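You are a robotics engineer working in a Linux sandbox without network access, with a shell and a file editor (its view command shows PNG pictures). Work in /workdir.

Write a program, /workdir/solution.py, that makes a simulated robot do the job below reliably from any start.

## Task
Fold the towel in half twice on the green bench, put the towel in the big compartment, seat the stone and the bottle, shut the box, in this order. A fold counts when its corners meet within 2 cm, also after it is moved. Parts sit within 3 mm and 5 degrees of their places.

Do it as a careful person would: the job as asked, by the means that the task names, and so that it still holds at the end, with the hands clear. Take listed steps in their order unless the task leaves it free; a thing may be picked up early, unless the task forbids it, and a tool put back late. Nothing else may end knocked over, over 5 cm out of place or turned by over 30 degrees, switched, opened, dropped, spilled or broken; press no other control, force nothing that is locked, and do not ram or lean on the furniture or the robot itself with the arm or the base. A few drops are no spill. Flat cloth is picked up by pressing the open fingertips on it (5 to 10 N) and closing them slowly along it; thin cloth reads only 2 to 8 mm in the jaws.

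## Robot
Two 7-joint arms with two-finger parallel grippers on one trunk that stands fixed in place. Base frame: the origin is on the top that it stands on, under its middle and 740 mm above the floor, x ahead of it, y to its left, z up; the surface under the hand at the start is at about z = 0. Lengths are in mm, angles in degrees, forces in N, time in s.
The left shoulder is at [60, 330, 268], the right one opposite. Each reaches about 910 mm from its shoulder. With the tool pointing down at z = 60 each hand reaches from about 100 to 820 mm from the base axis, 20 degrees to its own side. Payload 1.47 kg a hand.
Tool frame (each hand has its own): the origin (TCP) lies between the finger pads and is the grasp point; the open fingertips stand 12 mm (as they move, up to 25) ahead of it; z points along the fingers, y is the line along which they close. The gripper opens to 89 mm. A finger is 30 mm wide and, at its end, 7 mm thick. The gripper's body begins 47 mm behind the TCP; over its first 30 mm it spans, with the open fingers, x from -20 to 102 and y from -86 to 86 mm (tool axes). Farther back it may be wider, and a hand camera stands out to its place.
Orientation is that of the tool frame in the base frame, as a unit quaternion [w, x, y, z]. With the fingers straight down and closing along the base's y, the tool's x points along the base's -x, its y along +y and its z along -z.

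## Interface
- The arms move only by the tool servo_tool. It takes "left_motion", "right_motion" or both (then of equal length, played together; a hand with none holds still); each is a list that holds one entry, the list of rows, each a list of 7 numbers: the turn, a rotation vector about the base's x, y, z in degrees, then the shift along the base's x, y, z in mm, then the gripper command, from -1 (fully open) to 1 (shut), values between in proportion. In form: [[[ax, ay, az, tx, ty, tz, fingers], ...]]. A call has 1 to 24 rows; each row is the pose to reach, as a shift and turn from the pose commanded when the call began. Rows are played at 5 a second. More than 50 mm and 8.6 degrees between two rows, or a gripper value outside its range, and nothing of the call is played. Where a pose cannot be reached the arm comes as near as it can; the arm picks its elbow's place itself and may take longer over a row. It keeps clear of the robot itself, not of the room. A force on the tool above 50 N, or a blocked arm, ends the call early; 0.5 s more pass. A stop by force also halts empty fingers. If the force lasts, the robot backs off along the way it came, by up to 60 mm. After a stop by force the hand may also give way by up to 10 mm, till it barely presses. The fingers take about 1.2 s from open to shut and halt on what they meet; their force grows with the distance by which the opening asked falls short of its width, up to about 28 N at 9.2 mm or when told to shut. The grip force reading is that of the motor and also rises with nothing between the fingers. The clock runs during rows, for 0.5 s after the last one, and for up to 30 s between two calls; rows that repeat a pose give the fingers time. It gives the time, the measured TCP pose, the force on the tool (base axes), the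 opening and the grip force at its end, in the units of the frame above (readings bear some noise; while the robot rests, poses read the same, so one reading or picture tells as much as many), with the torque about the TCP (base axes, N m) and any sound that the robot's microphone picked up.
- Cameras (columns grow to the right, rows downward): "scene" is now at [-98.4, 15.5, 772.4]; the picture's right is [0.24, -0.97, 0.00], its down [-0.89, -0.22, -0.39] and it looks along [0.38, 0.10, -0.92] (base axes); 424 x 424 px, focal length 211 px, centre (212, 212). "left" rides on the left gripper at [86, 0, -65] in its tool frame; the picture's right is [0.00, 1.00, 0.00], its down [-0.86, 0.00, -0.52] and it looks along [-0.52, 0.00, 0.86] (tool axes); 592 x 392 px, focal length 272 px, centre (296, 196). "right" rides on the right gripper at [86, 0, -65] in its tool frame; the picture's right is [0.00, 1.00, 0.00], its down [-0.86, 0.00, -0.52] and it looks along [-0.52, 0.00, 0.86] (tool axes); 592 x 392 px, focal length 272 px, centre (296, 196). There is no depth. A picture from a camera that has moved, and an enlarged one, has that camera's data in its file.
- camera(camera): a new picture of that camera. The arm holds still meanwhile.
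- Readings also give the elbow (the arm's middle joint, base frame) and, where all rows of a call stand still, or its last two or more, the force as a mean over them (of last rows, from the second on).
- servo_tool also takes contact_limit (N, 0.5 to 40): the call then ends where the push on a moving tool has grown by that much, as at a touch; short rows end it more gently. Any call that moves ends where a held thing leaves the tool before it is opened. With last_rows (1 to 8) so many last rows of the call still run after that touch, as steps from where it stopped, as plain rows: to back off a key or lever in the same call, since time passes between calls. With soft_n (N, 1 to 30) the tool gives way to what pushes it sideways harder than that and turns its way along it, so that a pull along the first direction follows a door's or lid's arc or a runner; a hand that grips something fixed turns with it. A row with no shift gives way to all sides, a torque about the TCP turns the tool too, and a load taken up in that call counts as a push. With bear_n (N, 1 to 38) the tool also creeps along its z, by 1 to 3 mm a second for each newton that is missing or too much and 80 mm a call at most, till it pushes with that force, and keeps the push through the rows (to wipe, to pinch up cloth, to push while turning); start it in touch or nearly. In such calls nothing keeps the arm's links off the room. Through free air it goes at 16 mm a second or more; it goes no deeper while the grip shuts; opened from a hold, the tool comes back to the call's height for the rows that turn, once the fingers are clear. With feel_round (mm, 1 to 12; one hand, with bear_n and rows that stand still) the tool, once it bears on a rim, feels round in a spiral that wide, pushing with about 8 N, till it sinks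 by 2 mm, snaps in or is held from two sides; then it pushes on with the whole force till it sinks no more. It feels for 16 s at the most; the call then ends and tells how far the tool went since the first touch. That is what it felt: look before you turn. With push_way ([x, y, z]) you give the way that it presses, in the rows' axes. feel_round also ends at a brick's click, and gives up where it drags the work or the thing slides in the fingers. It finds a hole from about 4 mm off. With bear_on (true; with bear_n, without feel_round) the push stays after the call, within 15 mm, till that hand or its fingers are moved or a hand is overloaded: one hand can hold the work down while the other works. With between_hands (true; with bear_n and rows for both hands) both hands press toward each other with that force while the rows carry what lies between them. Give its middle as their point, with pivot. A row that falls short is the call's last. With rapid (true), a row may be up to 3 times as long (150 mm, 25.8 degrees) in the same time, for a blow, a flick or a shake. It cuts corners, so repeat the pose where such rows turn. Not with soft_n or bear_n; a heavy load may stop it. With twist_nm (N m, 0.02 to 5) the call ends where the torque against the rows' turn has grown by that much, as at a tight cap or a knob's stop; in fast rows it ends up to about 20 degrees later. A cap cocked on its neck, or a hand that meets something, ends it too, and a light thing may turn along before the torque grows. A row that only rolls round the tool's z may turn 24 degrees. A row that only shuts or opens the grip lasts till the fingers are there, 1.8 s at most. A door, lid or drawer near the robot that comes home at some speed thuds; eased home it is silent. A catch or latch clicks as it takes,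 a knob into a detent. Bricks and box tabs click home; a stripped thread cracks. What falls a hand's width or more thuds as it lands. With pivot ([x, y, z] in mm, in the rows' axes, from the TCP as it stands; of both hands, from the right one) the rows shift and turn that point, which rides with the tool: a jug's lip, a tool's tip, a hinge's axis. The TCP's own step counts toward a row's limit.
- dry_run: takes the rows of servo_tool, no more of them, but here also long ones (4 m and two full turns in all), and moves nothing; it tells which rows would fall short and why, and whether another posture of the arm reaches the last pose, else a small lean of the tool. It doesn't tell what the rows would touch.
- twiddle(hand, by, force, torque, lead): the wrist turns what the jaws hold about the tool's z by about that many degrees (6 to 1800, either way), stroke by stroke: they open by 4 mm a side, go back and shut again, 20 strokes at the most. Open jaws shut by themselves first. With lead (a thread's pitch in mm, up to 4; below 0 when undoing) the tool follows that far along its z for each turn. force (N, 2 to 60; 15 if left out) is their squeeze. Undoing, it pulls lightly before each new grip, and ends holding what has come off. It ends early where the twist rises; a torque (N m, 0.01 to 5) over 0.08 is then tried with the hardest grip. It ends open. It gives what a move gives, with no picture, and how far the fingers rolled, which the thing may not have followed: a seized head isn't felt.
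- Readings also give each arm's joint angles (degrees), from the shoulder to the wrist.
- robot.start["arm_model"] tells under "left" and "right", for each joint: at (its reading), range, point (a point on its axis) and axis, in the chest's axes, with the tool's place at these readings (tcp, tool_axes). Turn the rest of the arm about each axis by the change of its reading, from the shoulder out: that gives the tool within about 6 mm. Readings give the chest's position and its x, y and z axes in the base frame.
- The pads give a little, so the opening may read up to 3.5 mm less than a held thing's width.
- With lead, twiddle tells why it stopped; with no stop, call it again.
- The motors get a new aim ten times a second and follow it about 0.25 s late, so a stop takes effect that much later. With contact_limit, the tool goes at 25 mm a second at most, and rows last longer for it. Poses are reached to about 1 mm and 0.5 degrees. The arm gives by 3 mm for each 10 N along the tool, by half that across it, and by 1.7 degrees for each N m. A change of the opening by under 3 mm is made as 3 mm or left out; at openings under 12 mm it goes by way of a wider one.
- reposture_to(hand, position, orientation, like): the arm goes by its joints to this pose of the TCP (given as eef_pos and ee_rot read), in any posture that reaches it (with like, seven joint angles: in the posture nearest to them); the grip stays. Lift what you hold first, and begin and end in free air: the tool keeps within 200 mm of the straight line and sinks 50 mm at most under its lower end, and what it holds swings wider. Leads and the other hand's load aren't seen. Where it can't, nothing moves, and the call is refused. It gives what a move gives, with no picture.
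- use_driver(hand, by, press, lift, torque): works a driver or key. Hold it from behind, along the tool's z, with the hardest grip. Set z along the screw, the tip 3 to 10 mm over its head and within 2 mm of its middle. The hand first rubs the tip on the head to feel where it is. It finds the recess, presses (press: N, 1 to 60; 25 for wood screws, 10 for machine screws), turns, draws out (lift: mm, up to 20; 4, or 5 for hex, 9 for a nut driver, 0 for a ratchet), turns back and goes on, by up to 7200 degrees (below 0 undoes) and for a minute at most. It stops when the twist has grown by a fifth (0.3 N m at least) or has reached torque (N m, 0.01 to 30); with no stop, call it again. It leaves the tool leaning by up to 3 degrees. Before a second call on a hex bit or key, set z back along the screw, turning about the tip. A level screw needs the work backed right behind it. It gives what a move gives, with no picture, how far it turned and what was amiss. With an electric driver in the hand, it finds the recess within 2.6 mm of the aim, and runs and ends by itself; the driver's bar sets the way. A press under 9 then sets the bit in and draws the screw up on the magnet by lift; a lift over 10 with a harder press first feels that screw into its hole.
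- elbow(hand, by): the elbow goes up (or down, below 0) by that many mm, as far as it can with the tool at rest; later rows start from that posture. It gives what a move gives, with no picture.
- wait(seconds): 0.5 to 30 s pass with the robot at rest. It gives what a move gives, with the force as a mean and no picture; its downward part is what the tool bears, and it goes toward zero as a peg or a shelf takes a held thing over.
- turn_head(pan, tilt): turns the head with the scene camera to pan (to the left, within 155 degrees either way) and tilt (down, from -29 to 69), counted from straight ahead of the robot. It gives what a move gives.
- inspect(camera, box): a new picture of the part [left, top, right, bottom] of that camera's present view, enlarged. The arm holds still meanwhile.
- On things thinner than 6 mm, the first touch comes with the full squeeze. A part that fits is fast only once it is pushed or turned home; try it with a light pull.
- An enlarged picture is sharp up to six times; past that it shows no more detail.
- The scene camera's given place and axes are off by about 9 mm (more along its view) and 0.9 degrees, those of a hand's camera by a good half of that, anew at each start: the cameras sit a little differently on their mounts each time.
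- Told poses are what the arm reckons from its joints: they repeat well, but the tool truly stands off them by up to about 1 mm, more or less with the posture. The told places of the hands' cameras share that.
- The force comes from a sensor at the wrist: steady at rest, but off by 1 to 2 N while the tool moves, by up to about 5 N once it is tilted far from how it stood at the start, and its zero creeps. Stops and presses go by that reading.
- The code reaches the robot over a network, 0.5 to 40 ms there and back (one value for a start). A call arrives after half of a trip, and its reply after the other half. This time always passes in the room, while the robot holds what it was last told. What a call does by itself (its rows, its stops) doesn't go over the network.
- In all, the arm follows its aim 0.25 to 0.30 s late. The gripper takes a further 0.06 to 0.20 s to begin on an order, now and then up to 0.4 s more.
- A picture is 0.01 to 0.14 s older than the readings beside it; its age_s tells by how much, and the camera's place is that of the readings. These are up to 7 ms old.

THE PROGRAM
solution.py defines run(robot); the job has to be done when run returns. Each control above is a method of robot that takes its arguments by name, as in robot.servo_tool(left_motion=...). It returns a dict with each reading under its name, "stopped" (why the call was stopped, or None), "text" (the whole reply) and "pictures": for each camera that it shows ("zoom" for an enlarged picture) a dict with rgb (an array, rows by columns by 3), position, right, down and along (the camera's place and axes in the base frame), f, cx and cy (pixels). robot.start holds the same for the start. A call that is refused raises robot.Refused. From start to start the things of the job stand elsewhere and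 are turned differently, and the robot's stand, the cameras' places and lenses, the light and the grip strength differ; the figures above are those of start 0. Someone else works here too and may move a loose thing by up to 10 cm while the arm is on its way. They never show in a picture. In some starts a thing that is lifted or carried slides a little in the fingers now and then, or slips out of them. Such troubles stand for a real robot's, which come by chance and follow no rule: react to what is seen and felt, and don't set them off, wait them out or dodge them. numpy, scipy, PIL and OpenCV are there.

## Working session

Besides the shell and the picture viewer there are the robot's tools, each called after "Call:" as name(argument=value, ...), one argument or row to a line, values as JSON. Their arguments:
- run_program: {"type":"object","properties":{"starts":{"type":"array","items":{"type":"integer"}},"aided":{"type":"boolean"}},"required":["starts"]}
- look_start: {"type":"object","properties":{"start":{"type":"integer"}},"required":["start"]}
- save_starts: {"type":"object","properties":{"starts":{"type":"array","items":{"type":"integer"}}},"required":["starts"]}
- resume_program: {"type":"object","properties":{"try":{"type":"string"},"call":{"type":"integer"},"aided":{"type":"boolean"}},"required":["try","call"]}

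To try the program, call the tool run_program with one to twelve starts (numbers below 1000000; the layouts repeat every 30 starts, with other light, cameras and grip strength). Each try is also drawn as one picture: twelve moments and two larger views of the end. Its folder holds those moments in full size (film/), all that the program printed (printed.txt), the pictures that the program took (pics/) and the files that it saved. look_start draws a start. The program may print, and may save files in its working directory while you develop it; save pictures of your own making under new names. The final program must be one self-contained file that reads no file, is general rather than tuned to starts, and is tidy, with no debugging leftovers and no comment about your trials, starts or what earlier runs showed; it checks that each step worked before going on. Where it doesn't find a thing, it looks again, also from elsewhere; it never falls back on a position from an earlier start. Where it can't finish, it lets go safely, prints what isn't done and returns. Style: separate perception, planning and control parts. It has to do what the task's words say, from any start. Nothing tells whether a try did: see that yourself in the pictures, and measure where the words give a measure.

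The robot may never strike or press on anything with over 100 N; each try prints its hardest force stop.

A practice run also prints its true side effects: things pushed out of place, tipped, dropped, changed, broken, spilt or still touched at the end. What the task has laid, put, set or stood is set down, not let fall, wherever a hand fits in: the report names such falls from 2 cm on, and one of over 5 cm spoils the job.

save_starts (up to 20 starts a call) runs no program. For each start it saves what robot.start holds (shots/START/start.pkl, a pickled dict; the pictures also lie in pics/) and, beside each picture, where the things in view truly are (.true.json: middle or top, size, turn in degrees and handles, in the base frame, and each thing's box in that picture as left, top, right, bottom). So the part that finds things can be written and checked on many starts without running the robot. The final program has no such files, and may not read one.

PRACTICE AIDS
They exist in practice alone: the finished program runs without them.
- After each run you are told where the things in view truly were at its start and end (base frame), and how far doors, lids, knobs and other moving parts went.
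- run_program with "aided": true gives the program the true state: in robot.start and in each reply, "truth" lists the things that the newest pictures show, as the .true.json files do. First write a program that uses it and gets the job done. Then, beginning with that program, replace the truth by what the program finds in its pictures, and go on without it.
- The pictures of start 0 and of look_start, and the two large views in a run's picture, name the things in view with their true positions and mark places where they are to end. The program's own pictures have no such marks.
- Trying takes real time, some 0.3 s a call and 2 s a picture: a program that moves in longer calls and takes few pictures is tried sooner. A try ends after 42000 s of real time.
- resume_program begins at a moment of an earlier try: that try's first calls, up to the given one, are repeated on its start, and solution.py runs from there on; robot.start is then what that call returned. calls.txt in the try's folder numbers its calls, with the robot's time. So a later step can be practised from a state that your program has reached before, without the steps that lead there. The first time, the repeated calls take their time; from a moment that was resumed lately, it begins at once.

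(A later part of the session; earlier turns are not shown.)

View /workdir/dev/m.png

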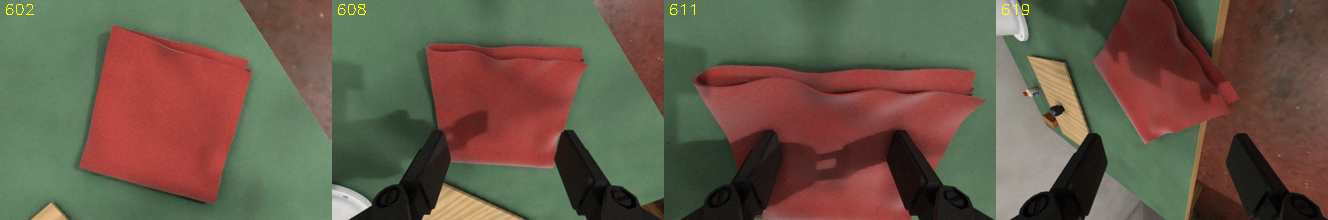

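```bash
cd /workdir/dev; python3 - <<'E'
from views import *
v=load('/workdir/runs/193_start18/v619.pkl'); print(v.truth['green bench'])
ims=[]
for r,c in (('193_start18',604),('193_start18',619),('193_start13',308),('193_start5',395),('193_start9',685),('193_start0',352)):
    v=load(f'/workdir/runs/{r}/v{c}.pkl'); t=v.truth['green bench']; B=Rect(np.array(t['top'][:2]),t['yaw'],(1190,690)); E=np.concatenate(B.sides(5.)); p=v.on_plane(np.array([296.,196.]),0.)[:2]; e=E[norm(E[:,:2]-p).argmin()]
    d,l=np.meshgrid(np.arange(-30,30,.3),np.arange(-150,150,1.5)); P=at_height(Rect(e[:2],e[2],(0,0)).outward(np.stack([d,l],-1)),0.); px=v.project(P).astype(np.float32)
    im=cv2.remap(v.rgb.astype(np.uint8),px[...,0],px[...,1],cv2.INTER_LINEAR); im[::6,100]=255; ims.append(im); print(Rect(e[:2],e[2],(0,0)).inward(v.pose.point),v.pose.point[2])
save(ims,6)
E
```

```text
{'name': 'green bench', 'top': [186.0, -147.0, 0.0], 'size': [1190.0, 690.0], 'yaw': 95.0}
[  4.08 -39.07] 300.304974498169
[ -54.18 -113.32] 149.67767297599988
[ -2.62 -43.77] 295.59205901757673
[  7.3  -41.29] 301.4129040820683
[ -7.56 -46.3 ] 302.4967828862872
[-6.94 25.38] 294.55111308202396
```

View /workdir/dev/m.png

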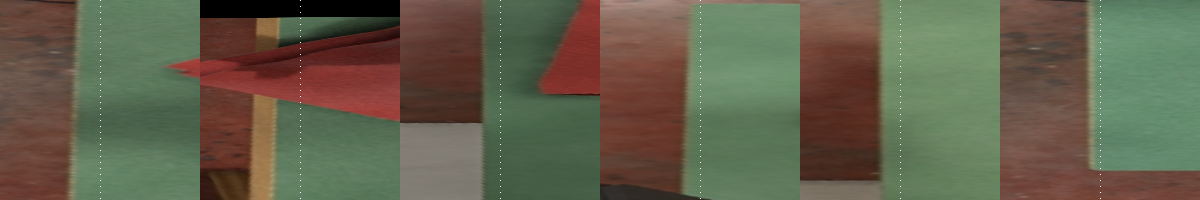

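```bash
cd /workdir; cp -r src src_v10; cd dev; cat > e1.py <<'E'
from ed import *
G='g_strokes.py'; J='j_folder.py'
sub(G,'OVERHANG, SCOOP_DEPTH = 32.0, 26.0','''OVERHANG, SCOOP_DEPTH = 31.0, 26.0
# (back, down) of the rear fingertip: in under the drooping hem, then out and up along the arc of the hem's end.
SCOOP_WAYS = {"flip": ((40, 20), (26, 44), (0, 47), (0, 36), (8.5, 24), (9, 15), (5, 7), (0, 0)),
              "stow": ((40, 20), (26, 34), (7, 36), (8.5, 24), (8, 15), (0, 0))}''')
sub(G,'''for last in ((-25.0, 0.0) if self.kind == "flip" else (0.0, 30.0)) for first in (45.0, 35.0)]''','''for first in (46.0, 35.0) for last in ((-40.0, -20.0, 0.0) if self.kind == "flip" else (0.0, 30.0))]''')
sub(G,'max(self.sheet.centre[0], OVERHANG + 56.0)','OVERHANG + 56.0')
sub(G,'(side * 60.0,)','(side * 52.0,)')
sub(G,'(side * 48.0,)','(side * 44.0,)')
sub(G,'''towel.square_corner(towel.aligned(placed(middle, size[0] / 2, -stroke.side * size[1] / 2, 135 * stroke.side))))''','''towel.square_corner(placed(towel.aligned(middle), size[0] / 2, -stroke.side * size[1] / 2, 135 * stroke.side)))''')
sub(G,'''np.nan_to_num(from_shoulder - 148), 2 * np.nan_to_num(80 - np.abs(joints[..., 4]))], axis=0)''','''*np.nan_to_num([from_shoulder - 148, 2 * (80 - np.abs(joints[..., 4])), 3 * (joints[..., 5] - 4)])], axis=0)''')
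sub(G,'''        margins = self.grid.read(self.clearance, self._sheets(stroke, frames), -99.0).min(1)
''','''        inland = np.minimum(self.clearance, -self.room.bench.distance(self.grid.points) - 28)
        margins = self.grid.read(inland, self._sheets(stroke, frames), -99.0).min(1)
''')
sub(G,'''            states = [np.r_[start + part * steps[totals''','''            totals[np.abs(steps[:, 2]) > (16 if stance[0].lean else 360)] = np.inf
            states = [np.r_[start + part * steps[totals''')
between(G,'        rims = [np.stack([moved(point','        for slip in np.array','''        allowed, rim = -8.0 if hold.stroke.scooped else 30.0, at_height(towel.outline[::20], 0.0)

        def rims(part):
            return np.stack([moved(point, start, start + part * steps) for point in rim], 1)

        def squeeze(part):
            return -self.grid.read(self.clearance, rims(part), -99.0).min(1)

        steps = steps[(squeeze(1.0) < allowed - 7 * hold.stroke.scooped) & (norm(steps) > 20)]
        first, *midway, last = (squeeze(part) for part in np.linspace(0, 1, 10))
        midway = np.max(midway, axis=0)
        costs = norm(steps[:, :2]) / 40 + np.abs(steps[:, 2]) / 16 + 0.2 * (midway.clip(0) + (last + 10).clip(0))
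        costs += 2 * self._crowding(np.concatenate([rims(part) for part in (0.3, 0.6, 1.0)], 1), loose, 0.3)
        keep = midway < np.maximum(1.5 * allowed, first + 5)
        steps, costs = steps[keep], costs[keep]
''')
between(J,'        under = 23.0','        peek2("pushed"','')
sub(J,'for key in ((40, 20), (28, 42), (under, 42), (1, 8), (0, 0))], 10.0','for key in SCOOP_WAYS[course.stroke.kind]], 10.0')
sub(J,'''        holds = folded_holds(towel, self.stroke, self.station) if self.station is not None and kind in ("halve", "flip") else []
        return holds or (plucking_holds(towel) if kind == "flip" else unfolding_holds(towel))
''','''        with contextlib.suppress(Trouble):
            if self.station is not None and kind in ("halve", "flip"):
                return folded_holds(towel, self.stroke, self.station)
        return plucking_holds(towel) if kind == "flip" else unfolding_holds(towel)
''')
sub(G,'''at a station; none if its outline is not that of the fold."""''','''at a station."""''')
sub(G,'''size.prod() < 1.06:
        return []''','''size.prod() < 1.06:
        raise Trouble("the outline of the towel is not that of the fold")''')
E
python3 e1.py; cd ..; python3 dev/build.py; cd dev; sed -i 's/{q.carry\[0\]\[0,4\]:.0f}"/{q.carry[0][0,4]:.0f}\/{q.lay[-1][0,4]:.0f}"/' t15.py; time OMP_NUM_THREADS=1 python3 t15.py
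```

```text
0 h15s l l-1:13/2s FLIP l+1 46/-40 l-1:14/4s l-1:9/2s STOW l-1 46/0
1 h12s l l-1:10/2s FLIP l+1 46/-40 l-1:44/5s l+1L:44/3s s STOW r-1 46/-15
2 h15s s b r+1L:39/6s s b FLIP r-1 35/-20 r-1:8/2s STOW r+1 46/0
3 h15s s r-1L:40/7s s b l FLIP r-1L 35/0 r-1:12/6s r-1:10/2s STOW r-1 35/0
4 h15s s b r-1:33/6s l FLIP r-1 35/-20 r-1:11/3s STOW r-1 35/0
5 h21s b l r-1L:15/2s FLIP r-1 46/-40 r-1:15/2s STOW r+1L 46/-15
6 h17s s r-1:44/6s b l FLIP r-1L 35/0 r-1:13/3s STOW r+1L 35/-15
7 h15s l l-1:11/2s FLIP l+1 46/-40 l-1:14/4s l-1:9/2s STOW l+1L 46/0
8 h17s l r+1L:19/2s FLIP r-1 35/-20 r-1:23/2s b STOW r+1 35/0
9 h16s s b r+1L:36/7s l FLIP r-1 35/-20 r-1:11/2s STOW r-1 35/0
10 h16s s b r+1L:29/2s s FLIP r-1 35/-20 r-1:10/3s STOW r+1 46/0
11 h13s l l-1:10/2s FLIP l+1 46/-40 l-1:48/5s l+1L:48/6s s STOW r-1 46/-15
12 h17s s b l-1:30/6s r-1:28/2s b FLIP r-1 35/-40 r-1:25/3s STOW r-1 46/0
13 h15s s l l-1L:16/2s FLIP l+1 46/-20 r-1:18/5s r-1:21/6s r-1:50/5s r+1L:48/5s l l+1L:42/1s STOW r+1L 46/0
14 h16s b l r+1L:40/6s lBAD-53 FLIP l+1 46/-40 r-1:64/5s l r+1L:42/5s l+1L:35/2s s STOW r+1 46/0
15 h17s s r+1L:40/6s lBAD-28 FLIP r-1 35/-20 r-1:11/2s l STOW r-1 35/0
16 h17s s b l r-1:19/6s r-1:11/2s FLIP r-1L 35/0 r-1:18/7s r-1:8/4s STOW r-1 35/0
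17 h15s l-1:30/2s l FLIP l+1 46/-40 l-1:14/4s l-1:9/2s STOW l+1 46/0
18 h17s s r-1:45/7s b l FLIP r-1 35/-40 r-1:12/2s STOW r+1 35/0
19 h13s l r+1L:14/2s FLIP l+1 46/-40 l-1:31/5s l+1L:40/2s STOW r-1 46/-15
real	5m6.777s
user	9m28.461s
sys	0m20.376s
```

```bash
cd /workdir; cat src/i_parts.py; sed -n 50,101p runs/193_start14/calls.txt | awk '{printf "%s:%s ",$1,$4}'
```

```text
class Packer:
    """Handles the stone, the bottle and the lid."""

    def __init__(self, place):
        self.place, self.arms, self.eyes = place, place.arms, place.eyes
        self.hand = self.name = self.hold = self.width = self.first_fit = None

    @property
    def held(self):
        return Thing(self.name, self.arms.pose(self.hand).then(self.hold))

    @property
    def holding(self):
        return self.name is not None and -4.0 < self.arms.width(self.hand) - self.width < 3.0

    def _check_grip(self):
        if not self.holding:
            raise Trouble(f"the {self.name} is not in the fingers")

    def _approach(self, name, plan):
        """Takes a hand over a thing till a look from there bears out where it is. Returns the carry."""
        place = self.place
        for _ in range(4):
            before = place.things[name]
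            carry = plan(before)
            if carry is None:
                raise Trouble(f"no hand gets at the {name}")
            place.rest(other(carry.hand))
            place.rise(carry.hand)
            self.arms.grip({carry.hand: min(carry.width + FINGER_ROOM, FULL_OPENING)})
            place.travel(carry.hand, before.pose.then(carry.grip).shifted(HOVER[name] * UP))
            if before.floor > 0:
                return carry
            if not place.recognise(self.eyes.look(carry.hand), before):
                place.measure(name)
            elif norm(place.things[name].centre - before.centre) < 8 and (
                    abs(wrap(place.things[name].yaw - before.yaw)) < 8 or name == "bottle" and before.upright):
                if name == "bottle" and before.upright:
                    place.things[name].pose.axes = before.pose.axes
                return carry
        raise Trouble(f"the {name} is not seen clearly from above")

    def _take(self, name, plan):
        """Takes a thing as `plan(thing)` says and brings it over its goal, which is returned."""
        arms, carry = self.arms, self._approach(name, plan)
        hand, thing = carry.hand, self.place.things[name]
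        arms.settle(hand, thing.pose.then(carry.grip).shifted(42.0 * UP))
        arms.shift(hand, -42.0 * UP, step=6.0, contact_limit=6.0)
        if arms.pose(hand).point[2] - thing.pose.then(carry.grip).point[2] > 8.0:
            raise Trouble(f"the fingers met something beside the {name}")
        self.hand, self.name, self.width = hand, name, carry.width
        self.hold = carry.grip.inverse()
        arms.grip({hand: 0.0})
        self.hold.point[[0, 2]] = arms.pose(hand).inward(thing.pose.point)[[0, 2]]
        self._check_grip()
        self.first_fit = fit_held(self.eyes.look(hand), arms.pose(hand), self.held)
        arms.shift(hand, HOVER[name] * UP, step=20.0)
        self._check_grip()
        self.place.travel(hand, carry.goal.then(carry.grip).shifted(HOVER[name] * UP), self.held)
        return carry.goal

    def _look_at_hold(self):
        """Takes into account how the thing has slid in the fingers. Returns the picture."""
        self._check_grip()
        view, tool = self.eyes.look(self.hand), self.arms.pose(self.hand)
        slide = fit_held(view, tool, self.held, self.first_fit) - self.first_fit
        across_view = np.cross(slide[:3], unit(tool.inward(view.pose.point) - self.hold.point))
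        if norm(across_view) > 0.7 or norm(slide[:3]) > 3.0 or norm(slide[3:]) > (0.6 if self.name == "lid" else 2.5):
            note("SLID", slide)
            self.hold = slid(self.hold, slide)
        return view

    def _height_over(self, goal):
        self._check_grip()
        return self.held.pose.point[2] - goal.point[2]

    def _poise(self, goal, height):
        self.arms.settle(self.hand, goal.then(self.hold.inverse()).shifted(height * UP))

    def _lower(self, goal, beyond=6.0):
        """Brings the thing straight down towards `goal` till it touches."""
        self.arms.shift(self.hand, -(self._height_over(goal) + beyond) * UP, step=3.0, contact_limit=4.0)

    def _aim_at_pocket(self, goal):
        """Looks at the box from where the hand is. Returns the goal, moved as the box is seen to lie, or None."""
        known, view = self.place.things["box"], self._look_at_hold()
        box = known if self.name == "lid" else fit_pocket(view, known, self.held)
        if box is None:
            return None
        note("box again", box.centre - known.centre, box.yaw - known.yaw)
        self.place.things["box"] = box
        return box.pose.then(known.pose.inverse().then(goal))

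    def _press_home(self, goal):
        """Feels for the seat if the thing bears on its rim, and presses it all the way down."""
        arms, hand = self.arms, self.hand
        rim = (HULLS["box"][:, 2].max() if self.name == "lid" else INSERT_TOP) - goal.point[2]
        for pushes_left in (2, 1, 0):
            height = self._height_over(goal)
            note("high", height, arms.force(hand), self.held.pose.point - goal.point)
            if height < (1.0 if pushes_left else 2.5):
                return
            if height > rim + 2.5 or not pushes_left:
                raise Trouble(f"the {self.name} does not go into its place")
            way = {"feel_round": 4.0} if height > rim - 3.0 and pushes_left == 2 else {"soft_n": 1.5}
            arms.play({hand: [arms.aim[hand]] * 8}, bear_n=10.0, push_way=[0.0, 0.0, -1.0], **way)

    def _let_go(self):
        arms, hand, thing = self.arms, self.hand, self.held
        rest = standing if thing.upright or thing.name != "bottle" else lying
        self.place.things[self.name] = Thing(self.name, rest(thing.centre, thing.yaw, max(thing.floor, 0.0) * self.holding))
        self.name = None
        arms.grip({hand: min(arms.width(hand) + 9.0, FULL_OPENING)})
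        arms.shift(hand, np.clip(190.0 - arms.aim[hand].point[2], 1.0, HOVER[thing.name]) * UP, step=30.0)

    def _set_down(self, goal):
        self._look_at_hold()
        self._poise(goal, 36.0)
        self._lower(goal, 15.0)
        self._let_go()

    def free_hand(self):
        """After a mishap: sets down on a free spot what is still held, or else notes where it was lost."""
        place, arms, hand = self.place, self.arms, self.hand
        for _ in range(3):
            if not self.holding:
                break
            try:
                arms.shift(hand, max(HOVER[self.name] + 10 - self.held.floor, 1.0) * UP, step=20.0)
                grip = self.hold.inverse()
                carries = (best_goal(self.name, hand, grip, self.width, goals, costs, place.room)
                           for goals, costs in handy_poses(self.held, place.things["box"], place.room))
                goal = next((carry.goal for carry in carries if carry), place.things[self.name].pose)
                place.travel(hand, goal.then(grip).shifted(HOVER[self.name] * UP), self.held)
                self._set_down(goal)
            except Trouble:
                continue
        if self.holding:
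            self._lower(standing(self.held.centre, 0.0))
        if self.name:
            self._let_go()

    def _sits(self, name):
        """Whether a look from above shows the thing in its seat."""
        box = self.place.things["box"]
        seat = Thing(name, seat_poses(name, box)[0])
        view = self.place.look_at(at_height(box.centre, 40.0))
        if name == "lid":
            lid, support = fit_thing([view], "shut box", (*box.centre, box.yaw))
            return support > 0.8 and looks_right(view, Thing(name, lid.pose.at(seat.floor)))
        if self.place.recognise(view, box):
            seat = Thing(name, seat_poses(name, self.place.things["box"])[0])
        top = HULLS[name][HULLS[name][:, 2] == HULLS[name][:, 2].max()]
        shares = [share_of(view, "stone" if name == "stone" else "towel", seat.pose.outward(top * [part, part, 1])) for part in (0.3, 0.6)]
        return min(shares) > 0.7

    def put_aside(self, name, plan):
        """Moves a thing to the spot that `plan(thing)` finds for it."""
        try:
            self._set_down(self._take(name, plan))
        finally:
            self.free_hand()

    def seat(self, name):
        """One try at taking a thing from where it lies into its place in the box."""
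        place = self.place

        def to_seat(thing):
            return plan_seating(thing, place.things["box"], place.room)

        for _ in range(3):
            if to_seat(place.measure(name)):
                break
            self.put_aside(name, lambda thing: plan_relay(thing, place.things["box"], place.room))
        place.measure("box")
        try:
            goal = self._aim_at_pocket(self._take(name, to_seat))
            if goal is None:
                raise Trouble("the box is not where it was")
            self._poise(goal, 36.0)
            goal = self._aim_at_pocket(goal) or goal
            self._poise(goal, 20.0)
            self._lower(goal)
            self._press_home(goal)
            self._let_go()
        finally:
            self.free_hand()
        if not self._sits(name):
            raise Trouble(f"the {name} is not seen in its place")
50:inspect 51:reposture_to 52:camera 53:reposture_to 54:reposture_to 55:servo_tool 56:reposture_to 57:reposture_to 58:camera 59:servo_tool 60:reposture_to 61:reposture_to 62:reposture_to 63:reposture_to 64:camera 65:reposture_to 66:reposture_to 67:servo_tool 68:reposture_to 69:reposture_to 70:camera 71:servo_tool 72:reposture_to 73:reposture_to 74:reposture_to 75:reposture_to 76:camera 77:reposture_to 78:reposture_to 79:servo_tool 80:reposture_to 81:reposture_to 82:camera 83:servo_tool 84:reposture_to 85:reposture_to 86:reposture_to 87:reposture_to 88:camera 89:reposture_to 90:reposture_to 91:servo_tool 92:reposture_to 93:reposture_to 94:camera 95:servo_tool 96:reposture_to 97:reposture_to 98:reposture_to 99:reposture_to 100:camera 101:reposture_to 
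```

```bash
cd /workdir/dev; grep "not seen clearly" ../runs/193_start5/log.txt; n=$(grep -m1 "not seen clearly" ../runs/193_start5/log.txt | sed 's/.\([0-9]*\).*/\1/'); sed -n "$((n-14)),${n}p" ../runs/193_start5/calls.txt | awk '{printf "%s:%s ",$1,$4}'; N=4 H=220 python3 vs.py 193_start14 52 58 64 70; sed -n 165,235p ../src/c_edges.py
```

```text
[212 368s] TROUBLE the lid is not seen clearly from above
[238 422s] TROUBLE the lid is not seen clearly from above
[264 476s] TROUBLE the lid is not seen clearly from above
198:reposture_to 199:servo_tool 200:camera 201:servo_tool 202:reposture_to 203:camera 204:reposture_to 205:servo_tool 206:camera 207:servo_tool 208:reposture_to 209:camera 210:reposture_to 211:servo_tool 212:camera 

def fit_thing(views, name, place, rest=standing, floor=0.0):
    """The thing whose outline fits the views best near (x, y, yaw), and the share of the outline that is seen."""
    hull = HULLS[name]

    def pose_at(values):
        return rest(values[:2], values[2], floor)

    def outlines_in(image_of):
        def outlines(values):
            for view in views:
                edges = silhouette(view, pose_at(values), hull)
                yield view, image_of(view), lambda trial, view=view, edges=edges: view.project(pose_at(trial).outward(edges))
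        return outlines

    def around(view):
        return 100.0 * (~view.material(MATERIALS[name]) if floor else view.material("bench"))

    reach = float(np.clip(np.ptp(hull, axis=0).max() / 15 / views[0].pixel_size(pose_at(place).point), 4, 20))
    spread = np.array([20.0, 20.0, 10.0])
    place, _ = fit_edges(place, spread, outlines_in(around), (reach, 3))
    place, support = fit_edges(place, spread, outlines_in(lambda view: view.linear if name == "bottle" or floor else view.greenness), (2,))
    return Thing(name, pose_at(place)), support


def looks_right(view, thing):
    """Whether the picture shows what belongs inside the thing's outline."""
    hull, pose = HULLS[thing.name], thing.pose
    edges = silhouette(view, pose, hull)[:, 0]
    middle = (hull.min(0) + hull.max(0)) / 2
    inside = pose.outward(np.concatenate([middle + part * (edges - middle) for part in (0.3, 0.6, 0.85)]))
    if share_of(view, "bench", inside) > 0.1 or share_of(view, MATERIALS[thing.name], inside) < 0.25:
        return False
    if thing.name == "bottle":
        return share_of(view, "towel", pose.outward(drum(3, 42, 45))) > 0.4
    if thing.name == "stone":
        return share_of(view, "stone", inside) > 0.55 > 2 * share_of(view, "stone", pose.outward(middle + 1.4 * (edges - middle)))
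    has_knob = share_of(view, "grey", pose.outward(drum(5, 36, 39))) > 0.6
    return has_knob == (thing.name == "lid")


def turn_insert_ahead(views, box):
    """The box, turned by half a turn if the reddish insert is at its other end."""
    strip = at_height(Rect(np.array([0.0, 92.0]), 0.0, (150, 40)).lattice(10), INSERT_TOP)
    hues = []
    for end in ([1, 1, 1], [1, -1, 1]):
        seen = np.concatenate([view.sample(view.colours, view.project(box.pose.outward(strip * end)), -9.0) for view in views])
        wood = seen[(seen[:, 0] > 0.38) & (seen[:, 0] < 0.7)]
        hues.append(np.median(wood[:, 0] - wood[:, 1]) if len(wood) else 0.44)
    return box if hues[0] > hues[1] else Thing("box", standing(box.pose.point, box.yaw + 180))


def find_thing(view, name, region, floor=0.0):
    """The best match of a thing within `region` and the share of its outline that is seen, or (None, 0)."""
    best, best_support = None, 0.0
    for rest in (standing, lying) if name == "bottle" else (standing,):
        for place in rough_places(view, name, region, rest, floor):
            thing, support = fit_thing([view], name, place, rest, floor)
            if support > max(best_support, 0.45) and looks_right(view, thing):
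                best, best_support = thing, support + 0.05 * (rest is standing)
    return best, best_support


def locate_roughly(views, name, near, yaw):
    """A thing that lies on or against another one, from where two views show its colour; None if they do not."""
    material, area, middle_height = {"stone": ("stone", 2200, 12.5), "bottle": ("pale", 900, 15.0), "lid": ("dark", 800, 25.0)}[name]
    matches = []
    for pair in itertools.product(*(blobs(ndimage.binary_opening(view.material(material)), 60)[:12] for view in views)):
        rays = [view.rays(pixels.mean(0)) for view, pixels in zip(views, pair)]
        depths = np.linalg.lstsq(np.stack([rays[0], -rays[1]], 1), views[1].pose.point - views[0].pose.point, rcond=None)[0]
```

View /workdir/dev/m.png

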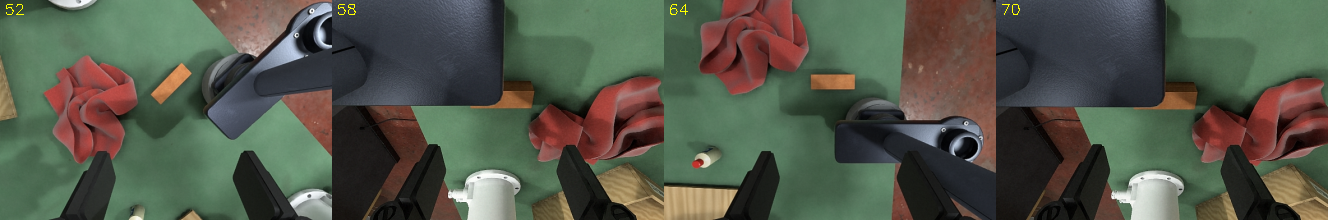

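```bash
cd /workdir/dev; N=4 H=220 python3 vs.py 193_start5 200 203 206 209; for s in 2 9 0; do echo == $s; grep "COURSE\|TOWEL seen\|TROUBLE" ../runs/193_start$s/log.txt | grep -v "an edge" | sed 's/(Jaw(hand=//; s/, lean=0.0),)//; s/TOWEL seen//; s/\.0//g' | cut -c1-110 | awk 'NR>8' | head -24; done
```

```text
== 2
[333 510s] COURSE spread 'right', side=-1 4.55 [[288, -600, 315]] [ 308. -484.  450.]
[362 559s]  spread top 55 [[204,-26,1],[196,4,1],[103,76,2],[90,-13,15]] 91 144
[362 559s] COURSE shift 'right', side=-1, lean=24),) 42.9 [[323, -396, -41]] [ 347.4 -396.1  -54.8]
[386 597s]  spread top 45 [[208,-11,1],[198,15,1],[75,100,2],[82,-3,9]] 104 174
[386 597s] COURSE shift 'right', side=-1, lean=24),) 52.83 [[344, -398, -32]] [ 344.1 -278.3  -18.8]
[410 631s]  spread top 38 [[202,-27,1],[193,6,1],[-51,131,2],[66,6,10]] 127 299
[410 631s] COURSE pinch 'left', side=-1 42.83 [[313, -216, -108]] [ 418. -374.  180.]
[443 706s] TROUBLE the hem of the towel stands across the fingers
[451 723s] TROUBLE the hem of the towel stands across the fingers
[459 744s] TROUBLE the hem of the towel stands across the fingers
[484 789s]  spread top 45 [[160,10,4],[-9,11,1],[185,43,5],[322,34,3]] 138 332
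[484 789s] COURSE pinch 'left', side=-1 100.7 [[347, -131, 130]] [ 418. -374.  180.]
[532 878s] TROUBLE the corner of the towel was not caught
[560 924s]  spread top 35 [[218,16,4],[21,-31,4],[186,17,1],[240,-54,17]] 75 221
[560 924s] COURSE spread 'left', side=-1 115.66 [[157, -9, -21]] [132. -44. -30.]
[589 976s]  spread top 48 [[6,-45,1],[209,-40,16],[228,68,3],[61,32,10]] 110 248
[589 976s] COURSE spread 'left', side=-1 129.34 [[132, -19, -42]] [132. -44. -30.]
[618 1026s]  spread top 35 [[69,-40,7],[230,-9,1],[219,107,1],[50,15,13]] 116 210
[618 1026s] COURSE spread 'left', side=-1 113.81 [[331, -145, 172]] [ 374. -176.  150.]
[650 1079s]  spread top 33 [[149,50,5],[-5,10,1],[79,-49,1],[262,-56,9]] 121 276
[650 1079s] COURSE spread 'left', side=-1 125.69 [[153, -94, 22]] [110. -66. -15.]
[680 1128s]  spread top 45 [[49,-29,1],[194,-57,15],[282,71,23],[46,28,14]] 148 255
[680 1128s] COURSE spread 'right', side=-1 109.71 [[369, -80, 124]] [ 374. -154.  165.]
[712 1188s]  spread top 45 [[271,28,6],[102,43,13],[-19,-28,15],[262,18,36]] 141 296
== 9
[179 291s] TROUBLE out of reach
[194 310s]  spread top 49 [[-21,-20,2],[242,-28,1],[332,83,6],[94,-11,1]] 143 367
[235 390s] COURSE pinch 'left', side=-1 10.47 [[381, -154, -218]] [ 396. -242.  195.]
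[329 520s]  halve top 14 [[-24,-147,5],[4,154,1],[9,154,3],[-15,-147,8]] 10 303
[366 580s] COURSE shift 'right', side=-1 47.25 [[358, -258, 53]] [ 393.4 -624.    50.9]
[437 680s]  flip top 39 [[446,-473,3],[434,-483,36],[430,-455,11],[439,-477,4]] 25 38
[437 680s] COURSE spread 'right', side=-1 4.55 [[335, -567, 315]] [ 396. -484.  450.]
[446 695s] TROUBLE the towel is not in the fingers
[463 714s]  flip top 37 [[451,-481,1],[438,-493,37],[436,-461,6],[444,-484,3]] 25 45
[463 714s] COURSE spread 'right', side=-1 4.55 [[363, -533, 315]] [ 396. -484.  450.]
[492 765s]  spread top 36 [[209,84,1],[8,88,1],[90,69,7],[194,-88,1]] 120 256
[492 765s] COURSE spread 'right', side=-1 121.25 [[351, -323, 21]] [ 418. -418.  105.]
[521 817s]  spread top 42 [[7,77,1],[127,6,8],[130,-35,6],[205,40,1]] 86 202
[521 817s] COURSE spread 'right', side=-1 111.99 [[392, -419, 92]] [ 418. -440.  105.]
[550 872s]  spread top 54 [[-25,73,1],[127,-58,1],[280,-84,2],[237,71,18]] 162 343
[550 872s] COURSE spread 'left', side=1 125.35 [[401, -178, -53]] [ 352. -198. -210.]
[587 936s]  spread top 47 [[284,-29,5],[181,9,4],[-25,33,10],[187,35,1]] 109 315
[587 936s] COURSE pinch 'left', side=-1 53.12 [[319, -213, 146]] [ 440. -330.  180.]
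[683 1083s]  halve top 26 [[-29,-146,4],[-11,151,9],[-11,149,10],[-13,-149,17]] 21 299
[683 1083s] COURSE shift 'right', side=-1 236 [[409, -332, 40]] [ 393.4 -624.    50.9]
[752 1182s]  flip top 29 [[448,-469,1],[440,-466,6],[443,-451,1],[435,-467,3]] 10 19
[752 1182s] COURSE spread 'right', side=-1 4.55 [[421, -486, 315]] [ 418. -462.  465.]
[781 1228s]  spread top 42 [[190,22,1],[-13,25,6],[160,10,1],[356,0,5]] 167 370
[781 1228s] COURSE spread 'right', side=-1 125 [[330, -133, -98]] [ 418. -418. -255.]
== 0
[246 382s] COURSE shift 'left', side=-1 29.78 [[318, 602, 26]] [389.7 601.8  26.8]
[270 442s]  halve top 34 [[-49,-109,1],[76,125,1],[81,128,4],[-50,-106,5]] 7 270
[270 442s] COURSE shift 'left', side=-1 257 [[379, 600, -245]] [ 378.7  575.9 -243.2]
[293 496s]  halve top 28 [[-62,-93,1],[65,124,1],[69,130,3],[-62,-96,5]] 8 262
[293 496s] COURSE shift 'left', side=-1 31.29 [[384, 581, 24]] [336.  605.1  44.8]
[317 524s]  halve top 32 [[-65,-75,1],[66,125,1],[70,131,3],[-66,-78,5]] 7 249
[326 540s] TROUBLE the bottle is not in the fingers
[348 576s] COURSE shift 'left', side=-1, lean=24),) 31.77 [[352, 613, 42]] [ 46.5 622.2  44.8]
[420 680s]  flip top 34 [[143,693,9],[138,709,1],[144,710,4],[175,690,9]] 18 42
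[420 680s] COURSE spread 'left', side=-1 4.79 [[111, 670, 315]] [352. 286. -60.]
[451 736s]  spread top 44 [[-6,39,1],[148,-32,1],[318,17,1],[219,16,1]] 99 325
[451 736s] COURSE spread 'right', side=-1 1165 [[384, 244, -150]] [ 506.  220. -165.]
[482 797s]  spread top 43 [[-25,-72,1],[161,103,9],[112,-3,1],[160,30,24]] 75 256
[501 825s] COURSE spread 'left', side=-1 118.49 [[502, 282, -109]] [ 462.  176. -180.]
[532 879s]  spread top 53 [[-3,1,1],[190,-80,5],[341,32,1],[175,21,1]] 166 345
[532 879s] COURSE spread 'right', side=1 121.75 [[264, 238, -156]] [ 330.  242. -135.]
[565 943s]  spread top 46 [[151,-28,1],[-21,3,16],[209,7,4],[187,71,1]] 68 231
[565 943s] COURSE spread 'right', side=1 114.5 [[201, 85, -3]] [220. 132.   0.]
[599 1006s]  spread top 44 [[317,-38,5],[226,47,9],[-12,8,9],[193,23,19]] 125 332
[599 1006s] COURSE pinch 'right', side=-1 90.69 [[253, 152, 17]] [396. 352. 195.]
[693 1149s]  halve top 20 [[-14,148,6],[-13,130,11],[-6,-166,8],[-15,-148,13]] 21 314
[711 1181s] COURSE shift 'left', side=-1, lean=24),) 28.4 [[349, 368, -120]] [108.8 607.6 -45.2]
```

View /workdir/dev/m.png

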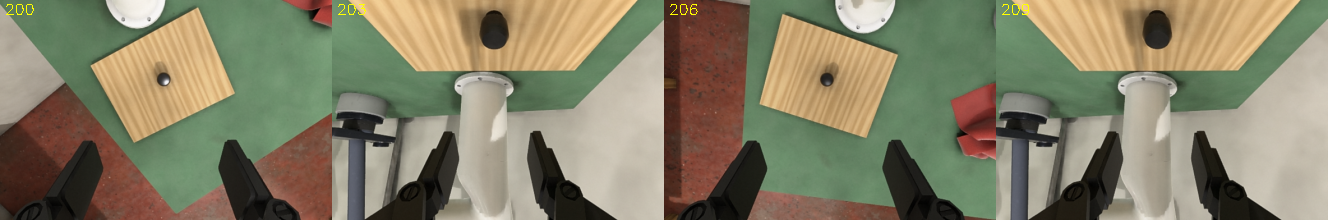

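```bash
cd /workdir/dev; cat > e1.py <<'E'
from ed import *
between('i_parts.py','    def _approach','    def _take(','''    def _approach(self, name, plan):
        """Takes a hand over a thing till a second look, from there if it can be, bears out where it is. Returns the carry."""
        place, unmoved = self.place, False
        for _ in range(5):
            before = place.things[name]
            carry = plan(before)
            if carry is None:
                raise Trouble(f"no hand gets at the {name}")
            place.rest(other(carry.hand))
            place.rise(carry.hand)
            self.arms.grip({carry.hand: min(carry.width + FINGER_ROOM, FULL_OPENING)})
            place.travel(carry.hand, before.pose.then(carry.grip).shifted(HOVER[name] * UP))
            if before.floor > 0:
                return carry
            seen = place.recognise(self.eyes.look(carry.hand), before)
            if unmoved and not seen:
                return carry
            now = place.things[name] if seen else place.measure(name)
            if name == "bottle" and before.upright and now.upright:
                now.pose.axes = before.pose.axes
            unmoved = norm(now.centre - before.centre) < 8 and abs(wrap(now.yaw - before.yaw)) < 8
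            if unmoved and seen:
                return carry
        raise Trouble(f"the {name} is not seen clearly from above")

''')
sub('k_job.py','range(48)','range(120)')
E
python3 e1.py; cd ..; sh dev/b.sh dev/cloth.py; python3 dev/chk.py
```

```text
(no output)
```

Call:
run_program(
  starts=[0,1,2,3,4,5,7,9,12,13,14,18],
  aided=true,
)

```text
start 0: the program ran to its end; ended at 580 s after 380 calls; force stops 0; side effects: none; picture: runs/197_start0/film.png
truly, at the start (base frame, mm): towel middle [200.0, 112.0, 16.0], its own corners [[180.0, 106.0, 1.0], [164.0, 37.0, 12.0], [151.0, 84.0, 24.0], [236.0, 231.0, 1.0]], 26% lying open; green bench top [274.0, 112.0, 0.0], turned -90.0 degrees; big compartment top [255.0, -162.0, 6.0], turned -37.0 degrees; cleaning kit box middle [273.0, -138.0, 31.0], turned -37.0 degrees; oilstone middle [38.0, 120.0, 13.0], turned 157.0 degrees; dropper bottle middle [71.0, 542.0, 23.0], turned 163.0 degrees; kit box lid middle [284.0, 424.0, 20.0], turned -29.0 degrees
truly, at the end (base frame, mm): towel middle [260.0, -166.0, 14.0], its own corners [[239.0, -73.0, 13.0], [232.0, -67.0, 7.0], [237.0, -67.0, 10.0], [237.0, -71.0, 11.0]], 26% lying open; green bench top [274.0, 112.0, 0.0], turned -90.0 degrees; big compartment top [255.0, -162.0, 6.0], turned -37.0 degrees; cleaning kit box middle [273.0, -138.0, 31.0], turned -37.0 degrees; oilstone middle [533.0, -396.0, 13.0], turned 70.0 degrees; kit box lid middle [457.0, -280.0, 20.0], turned -45.0 degrees; red plug middle [93.0, -855.0, 7.0], turned 0.0 degrees
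Not done: seat the stone; seat the bottle; shut the box (no hand gets at the stone).
!a posture was refused: it |!stone is not in fingers|halve|7|l46/-40|flip|9~4.20|shift|l46/0|stow|11~4.19|in11|!no hand gets at stone*12|11|20|min

start 1: the program ran to its end; ended at 1290 s after 827 calls; force stops 0; side effects: none; picture: runs/197_start1/film.png
truly, at the start (base frame, mm): towel middle [238.0, -217.0, 16.0], its own corners [[220.0, -220.0, 1.0], [170.0, -253.0, 15.0], [188.0, -258.0, 22.0], [314.0, -128.0, 1.0]], 28% lying open; green bench top [283.0, -219.0, 0.0], turned -91.0 degrees; cleaning kit box middle [173.0, -586.0, 31.0], turned -38.0 degrees; oilstone middle [55.0, -127.0, 13.0], turned 38.0 degrees; kit box lid middle [391.0, 21.0, 20.0], turned 170.0 degrees
truly, at the end (base frame, mm): towel middle [233.0, -568.0, 30.0], its own corners [[331.0, -586.0, 37.0], [84.0, -602.0, 12.0], [79.0, -621.0, 7.0], [336.0, -589.0, 47.0]], 29% lying open; green bench top [283.0, -219.0, 0.0], turned -91.0 degrees; big compartment top [154.0, -611.0, 6.0], turned -38.0 degrees; cleaning kit box middle [173.0, -586.0, 31.0], turned -38.0 degrees; oilstone middle [522.0, -333.0, 13.0], turned -95.0 degrees; dropper bottle middle [-3.0, -758.0, 23.0], turned -141.0 degrees; kit box lid middle [459.0, -655.0, 20.0], turned 140.0 degrees
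Not done: fold the towel and put it in the box; seat the stone; seat the bottle; shut the box (the towel is not in view).
halve|5|shift|l46/-40|flip|5~4.00|shift|!stopped (left hand): held |r46/-15|stow|spread|!stopped (right hand): held*2|halve|11|shift|l46/-40|flip|18~3.90|shift|r46/-15|stow|268~1.38|!T is not in fingers|!T is not in view*7|262|41|min

start 2: the program ran to its end; ended at 1340 s after 822 calls; force stops 0; side effects: none; picture: runs/197_start2/film.png
truly, at the start (base frame, mm): towel middle [263.0, -210.0, 16.0], its own corners [[285.0, -199.0, 1.0], [306.0, -176.0, 23.0], [284.0, -136.0, 14.0], [218.0, -295.0, 1.0]], 28% lying open; green bench top [126.0, -187.0, 0.0], turned 89.0 degrees; big compartment top [328.0, 191.0, 6.0], turned 164.0 degrees; cleaning kit box middle [320.0, 162.0, 31.0], turned 164.0 degrees; oilstone middle [425.0, -170.0, 13.0], turned -143.0 degrees; dropper bottle middle [346.0, -352.0, 23.0], turned -98.0 degrees; kit box lid middle [41.0, -532.0, 20.0], turned 89.0 degrees
truly, at the end (base frame, mm): towel middle [331.0, -463.0, 13.0], its own corners [[411.0, -323.0, 1.0], [353.0, -481.0, 2.0], [180.0, -518.0, 37.0], [391.0, -525.0, 5.0]], 31% lying open; green bench top [126.0, -187.0, 0.0], turned 89.0 degrees; big compartment top [328.0, 191.0, 6.0], turned 164.0 degrees; cleaning kit box middle [320.0, 162.0, 31.0], turned 164.0 degrees; dropper bottle middle [118.0, -708.0, 23.0], turned -98.0 degrees; kit box lid middle [41.0, -532.0, 20.0], turned 89.0 degrees
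shift|halve|8|r35/-20|flip|20~3.80|r46/0|stow|24~3.39|spread*3|halve|42|r35/-20|flip|53~1.40|spread*2|!T is not in fingers|304|45|min

start 3: the program ran to its end; ended at 730 s after 480 calls; force stops 0; side effects: none; picture: runs/197_start3/film.png
truly, at the start (base frame, mm): towel middle [317.0, -187.0, 16.0], its own corners [[339.0, -185.0, 1.0], [356.0, -121.0, 7.0], [337.0, -122.0, 7.0], [261.0, -284.0, 1.0]], 29% lying open; green bench top [196.0, -212.0, 0.0], turned 95.0 degrees; big compartment top [252.0, 51.0, 6.0], turned -15.0 degrees; cleaning kit box middle [260.0, 81.0, 31.0], turned -15.0 degrees; oilstone middle [355.0, -324.0, 13.0], turned -89.0 degrees; dropper bottle middle [453.0, -502.0, 23.0], turned -139.0 degrees; kit box lid middle [170.0, -620.0, 20.0], turned -135.0 degrees
truly, at the end (base frame, mm): towel middle [250.0, 55.0, 12.0], its own corners [[179.0, 119.0, 7.0], [186.0, 130.0, 12.0], [187.0, 135.0, 10.0], [180.0, 121.0, 9.0]], 25% lying open; green bench top [196.0, -212.0, 0.0], turned 95.0 degrees; big compartment top [252.0, 51.0, 6.0], turned -15.0 degrees; cleaning kit box middle [260.0, 81.0, 31.0], turned -15.0 degrees; kit box lid middle [261.0, 81.0, 76.0], turned 165.0 degrees
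shift|!hem of T stands across fin|halve|4|shift|rL35/0|flip|13~3.99|shift|r35/0|stow|18~3.90|in18|stone|bottle|lid|18|23|min

start 4: the program ran to its end; ended at 708 s after 446 calls; force stops 0; side effects: none; picture: runs/197_start4/film.png
truly, at the start (base frame, mm): towel middle [258.0, -100.0, 17.0], its own corners [[274.0, -101.0, 1.0], [311.0, -44.0, 6.0], [302.0, -35.0, 6.0], [199.0, -192.0, 1.0]], 26% lying open; green bench top [172.0, -148.0, 0.0], turned 93.0 degrees; big compartment top [274.0, 177.0, 6.0], turned -132.0 degrees; cleaning kit box middle [297.0, 156.0, 31.0], turned -132.0 degrees; oilstone middle [435.0, -209.0, 13.0], turned 27.0 degrees; dropper bottle middle [230.0, -328.0, 23.0], turned -27.0 degrees; kit box lid middle [255.0, -597.0, 20.0], turned 80.0 degrees
truly, at the end (base frame, mm): towel middle [279.0, 180.0, 13.0], its own corners [[267.0, 87.0, 12.0], [269.0, 82.0, 7.0], [269.0, 82.0, 9.0], [273.0, 80.0, 9.0]], 25% lying open; green bench top [172.0, -148.0, 0.0], turned 93.0 degrees; big compartment top [273.0, 176.0, 6.0], turned -133.0 degrees; cleaning kit box middle [296.0, 155.0, 31.0], turned -133.0 degrees; oilstone middle [335.0, 69.0, 21.0], turned 47.0 degrees; dropper bottle middle [396.0, 132.0, 31.0], turned -174.0 degrees; kit box lid middle [295.0, 156.0, 76.0], turned -133.0 degrees
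!hem of T stands across fin|halve|5|r35/-20|flip|8~3.70|r35/0|stow|8~4.09|in8|!stone is not in fingers|stone|bottle|lid|10|21|min

start 5: the program ran to its end; ended at 1038 s after 677 calls; force stops 0; side effects: none; picture: runs/197_start5/film.png
truly, at the start (base frame, mm): towel middle [252.0, 42.0, 18.0], its own corners [[270.0, 50.0, 1.0], [282.0, 113.0, 26.0], [289.0, 98.0, 42.0], [212.0, -70.0, 1.0]], 26% lying open; green bench top [150.0, 38.0, 0.0], turned 96.0 degrees; big compartment top [295.0, 355.0, 6.0], turned -2.0 degrees; cleaning kit box middle [296.0, 386.0, 31.0], turned -2.0 degrees; oilstone middle [411.0, -6.0, 13.0], turned 30.0 degrees; dropper bottle middle [412.0, -352.0, 23.0], turned 126.0 degrees; kit box lid middle [335.0, -181.0, 20.0], turned 96.0 degrees
truly, at the end (base frame, mm): towel middle [304.0, 354.0, 13.0], its own corners [[217.0, 290.0, 7.0], [223.0, 304.0, 17.0], [224.0, 297.0, 13.0], [221.0, 301.0, 12.0]], 25% lying open; green bench top [150.0, 38.0, 0.0], turned 96.0 degrees; big compartment top [295.0, 355.0, 6.0], turned -2.0 degrees; cleaning kit box middle [296.0, 386.0, 31.0], turned -2.0 degrees; kit box lid middle [296.0, 385.0, 76.0], turned -2.0 degrees
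!fingers met something besi|halve|17|!edge of bench is not in vi*2|!outline of T is not that o|halve|14|r46/-40|flip|11~4.29|rL46/-15|stow|18~4.11|in18|stone|bottle|lid|18|28|min

start 7: the program ran to its end; ended at 1262 s after 790 calls; force stops 0; side effects: none; picture: runs/197_start7/film.png
truly, at the start (base frame, mm): towel middle [245.0, 151.0, 14.0], its own corners [[224.0, 144.0, 1.0], [199.0, 108.0, 24.0], [198.0, 90.0, 19.0], [312.0, 257.0, 1.0]], 29% lying open; green bench top [304.0, 104.0, 0.0], turned -94.0 degrees; big compartment top [284.0, -271.0, 6.0], turned -39.0 degrees; cleaning kit box middle [303.0, -247.0, 31.0], turned -39.0 degrees; oilstone middle [70.0, 151.0, 13.0], turned 37.0 degrees; kit box lid middle [407.0, 464.0, 20.0], turned -141.0 degrees
truly, at the end (base frame, mm): green bench top [304.0, 104.0, 0.0], turned -94.0 degrees; cleaning kit box middle [302.0, -246.0, 31.0], turned -39.0 degrees; kit box lid middle [302.0, -247.0, 76.0], turned 141.0 degrees; red plug middle [64.0, -849.0, 7.0], turned -4.0 degrees
!hem of T stands across fin|halve|13|l46/-40|flip|12~4.20|shift|lL46/0|stow|11~4.38|in11|!stone is not in fingers|!a posture was refused: it *11|!stopped in row 5 (left han|stone|!stopped (left hand): held |!stopped in row 3 (left han|!stopped (left hand): held |!no hand gets at bottle|!stopped (left hand): held |!no hand gets at bottle|bottle|!lid does not go into its p|lid|11|29|min

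start 9: the program ran to its end; ended at 888 s after 545 calls; force stops 0; side effects: none; picture: runs/197_start9/film.png
truly, at the start (base frame, mm): towel middle [295.0, -204.0, 19.0], its own corners [[319.0, -198.0, 1.0], [331.0, -134.0, 28.0], [317.0, -149.0, 35.0], [276.0, -322.0, 1.0]], 28% lying open; green bench top [158.0, -168.0, 0.0], turned 96.0 degrees; big compartment top [235.0, 107.0, 6.0], turned -118.0 degrees; cleaning kit box middle [263.0, 93.0, 31.0], turned -118.0 degrees; oilstone middle [426.0, -408.0, 13.0], turned 169.0 degrees; dropper bottle middle [289.0, -273.0, 23.0], turned 132.0 degrees; kit box lid middle [243.0, -575.0, 20.0], turned 97.0 degrees
truly, at the end (base frame, mm): towel middle [227.0, 106.0, 13.0], its own corners [[246.0, 11.0, 7.0], [250.0, 9.0, 20.0], [251.0, 8.0, 7.0], [243.0, 11.0, 9.0]], 26% lying open; green bench top [158.0, -168.0, 0.0], turned 96.0 degrees; big compartment top [235.0, 107.0, 6.0], turned -118.0 degrees; cleaning kit box middle [263.0, 93.0, 31.0], turned -118.0 degrees; oilstone middle [324.0, 19.0, 21.0], turned -118.0 degrees; dropper bottle middle [365.0, 95.0, 31.0], turned -69.0 degrees; kit box lid middle [263.0, 94.0, 76.0], turned -118.0 degrees
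spread*2|halve|8|r35/-20|flip|14~3.70|r35/0|stow|14~4.70|in14|stone|!stopped in row 5 (left han|bottle|!stopped in row 6 (right ha|lid|14|26|min

start 12: the program ran to its end; ended at 908 s after 573 calls; force stops 0; side effects: none; picture: runs/197_start12/film.png
truly, at the start (base frame, mm): towel middle [312.0, -173.0, 17.0], its own corners [[333.0, -167.0, 1.0], [371.0, -119.0, 12.0], [370.0, -162.0, 26.0], [246.0, -274.0, 1.0]], 27% lying open; green bench top [161.0, -174.0, 0.0], turned 87.0 degrees; big compartment top [312.0, 158.0, 6.0], turned -18.0 degrees; cleaning kit box middle [322.0, 188.0, 31.0], turned -18.0 degrees; oilstone middle [182.0, -347.0, 13.0], turned 22.0 degrees; dropper bottle middle [434.0, -297.0, 23.0], turned -116.0 degrees; kit box lid middle [151.0, -562.0, 20.0], turned -164.0 degrees
truly, at the end (base frame, mm): towel middle [313.0, 162.0, 15.0], its own corners [[335.0, 74.0, 15.0], [344.0, 67.0, 7.0], [342.0, 67.0, 9.0], [349.0, 69.0, 13.0]], 23% lying open; green bench top [161.0, -174.0, 0.0], turned 87.0 degrees; big compartment top [309.0, 159.0, 6.0], turned -18.0 degrees; cleaning kit box middle [318.0, 188.0, 31.0], turned -18.0 degrees; kit box lid middle [318.0, 187.0, 76.0], turned 162.0 degrees
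shift|!stopped (right hand): held|halve|4|!stopped (right hand): held|!stopped in row 5 (right ha*2|r35/-20|flip|10~4.21|r46/0|stow|15~4.67|in15|stone|bottle|!stopped (right hand): held|lid|15|24|min

start 13: the program did not end by itself; ended at 327 s after 186 calls; force stops 0; side effects: none; picture: runs/197_start13/film.png
truly, at the start (base frame, mm): towel middle [204.0, -130.0, 17.0], its own corners [[186.0, -134.0, 1.0], [167.0, -165.0, 19.0], [150.0, -185.0, 16.0], [255.0, -27.0, 1.0]], 26% lying open; green bench top [280.0, -114.0, 0.0], turned -89.0 degrees; big compartment top [269.0, -403.0, 6.0], turned -25.0 degrees; cleaning kit box middle [282.0, -375.0, 31.0], turned -25.0 degrees; oilstone middle [319.0, 101.0, 13.0], turned -16.0 degrees; dropper bottle middle [62.0, 117.0, 23.0], turned 156.0 degrees; kit box lid middle [274.0, 273.0, 20.0], turned -79.0 degrees
truly, at the end (base frame, mm): towel middle [204.0, -130.0, 17.0], its own corners [[186.0, -134.0, 1.0], [167.0, -165.0, 19.0], [150.0, -185.0, 16.0], [255.0, -27.0, 1.0]], 26% lying open; green bench top [280.0, -114.0, 0.0], turned -89.0 degrees; big compartment top [269.0, -403.0, 6.0], turned -25.0 degrees; cleaning kit box middle [282.0, -375.0, 31.0], turned -25.0 degrees; oilstone middle [517.0, -579.0, 13.0], turned -151.0 degrees; dropper bottle middle [62.0, 117.0, 23.0], turned 156.0 degrees; kit box lid middle [506.0, -123.0, 20.0], turned 175.0 degrees

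start 14: the program ran to its end; ended at 1298 s after 786 calls; force stops 0; side effects: none; picture: runs/197_start14/film.png
truly, at the start (base frame, mm): towel middle [204.0, -149.0, 18.0], its own corners [[186.0, -159.0, 1.0], [185.0, -228.0, 18.0], [191.0, -217.0, 14.0], [250.0, -73.0, 1.0]], 24% lying open; green bench top [298.0, -143.0, 0.0], turned -89.0 degrees; big compartment top [345.0, -383.0, 6.0], turned 142.0 degrees; cleaning kit box middle [326.0, -407.0, 31.0], turned 142.0 degrees; oilstone middle [75.0, -78.0, 13.0], turned 0.0 degrees; dropper bottle middle [310.0, 62.0, 23.0], turned 34.0 degrees; kit box lid middle [362.0, 231.0, 20.0], turned 87.0 degrees
truly, at the end (base frame, mm): towel middle [347.0, -375.0, 15.0], its own corners [[320.0, -278.0, 11.0], [321.0, -281.0, 13.0], [311.0, -286.0, 7.0], [323.0, -280.0, 7.0]], 24% lying open; green bench top [298.0, -143.0, 0.0], turned -89.0 degrees; big compartment top [339.0, -373.0, 6.0], turned 145.0 degrees; cleaning kit box middle [322.0, -399.0, 31.0], turned 145.0 degrees; kit box lid middle [322.0, -400.0, 76.0], turned 145.0 degrees
spread*2|!second corner of T was not*3|spread*4|halve|11|l46/-40|flip|13~3.80|shift|l46/15|stow|in13|stone|bottle|lid|13|41|min

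start 18: the program ran to its end; ended at 1236 s after 698 calls; force stops 0; side effects: none; picture: runs/197_start18/film.png
truly, at the start (base frame, mm): towel middle [288.0, -200.0, 16.0], its own corners [[313.0, -198.0, 1.0], [343.0, -189.0, 24.0], [335.0, -154.0, 21.0], [227.0, -262.0, 1.0]], 25% lying open; green bench top [186.0, -147.0, 0.0], turned 95.0 degrees; big compartment top [186.0, 105.0, 6.0], turned -83.0 degrees; cleaning kit box middle [217.0, 109.0, 31.0], turned -83.0 degrees; oilstone middle [432.0, -174.0, 13.0], turned -177.0 degrees; dropper bottle middle [425.0, -412.0, 23.0], turned -4.0 degrees; kit box lid middle [289.0, -551.0, 20.0], turned -171.0 degrees
truly, at the end (base frame, mm): towel middle [395.0, -275.0, 12.0], its own corners [[450.0, -103.0, 1.0], [382.0, -180.0, 1.0], [422.0, -376.0, 1.0], [406.0, -296.0, 25.0]], 40% lying open; green bench top [186.0, -147.0, 0.0], turned 95.0 degrees; big compartment top [186.0, 105.0, 6.0], turned -83.0 degrees; cleaning kit box middle [217.0, 109.0, 31.0], turned -83.0 degrees; oilstone middle [59.0, -655.0, 13.0], turned 3.0 degrees; dropper bottle middle [465.0, -514.0, 23.0], turned 177.0 degrees; kit box lid middle [278.0, -600.0, 20.0], turned 96.0 degrees
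spread*18|274|41|min
```

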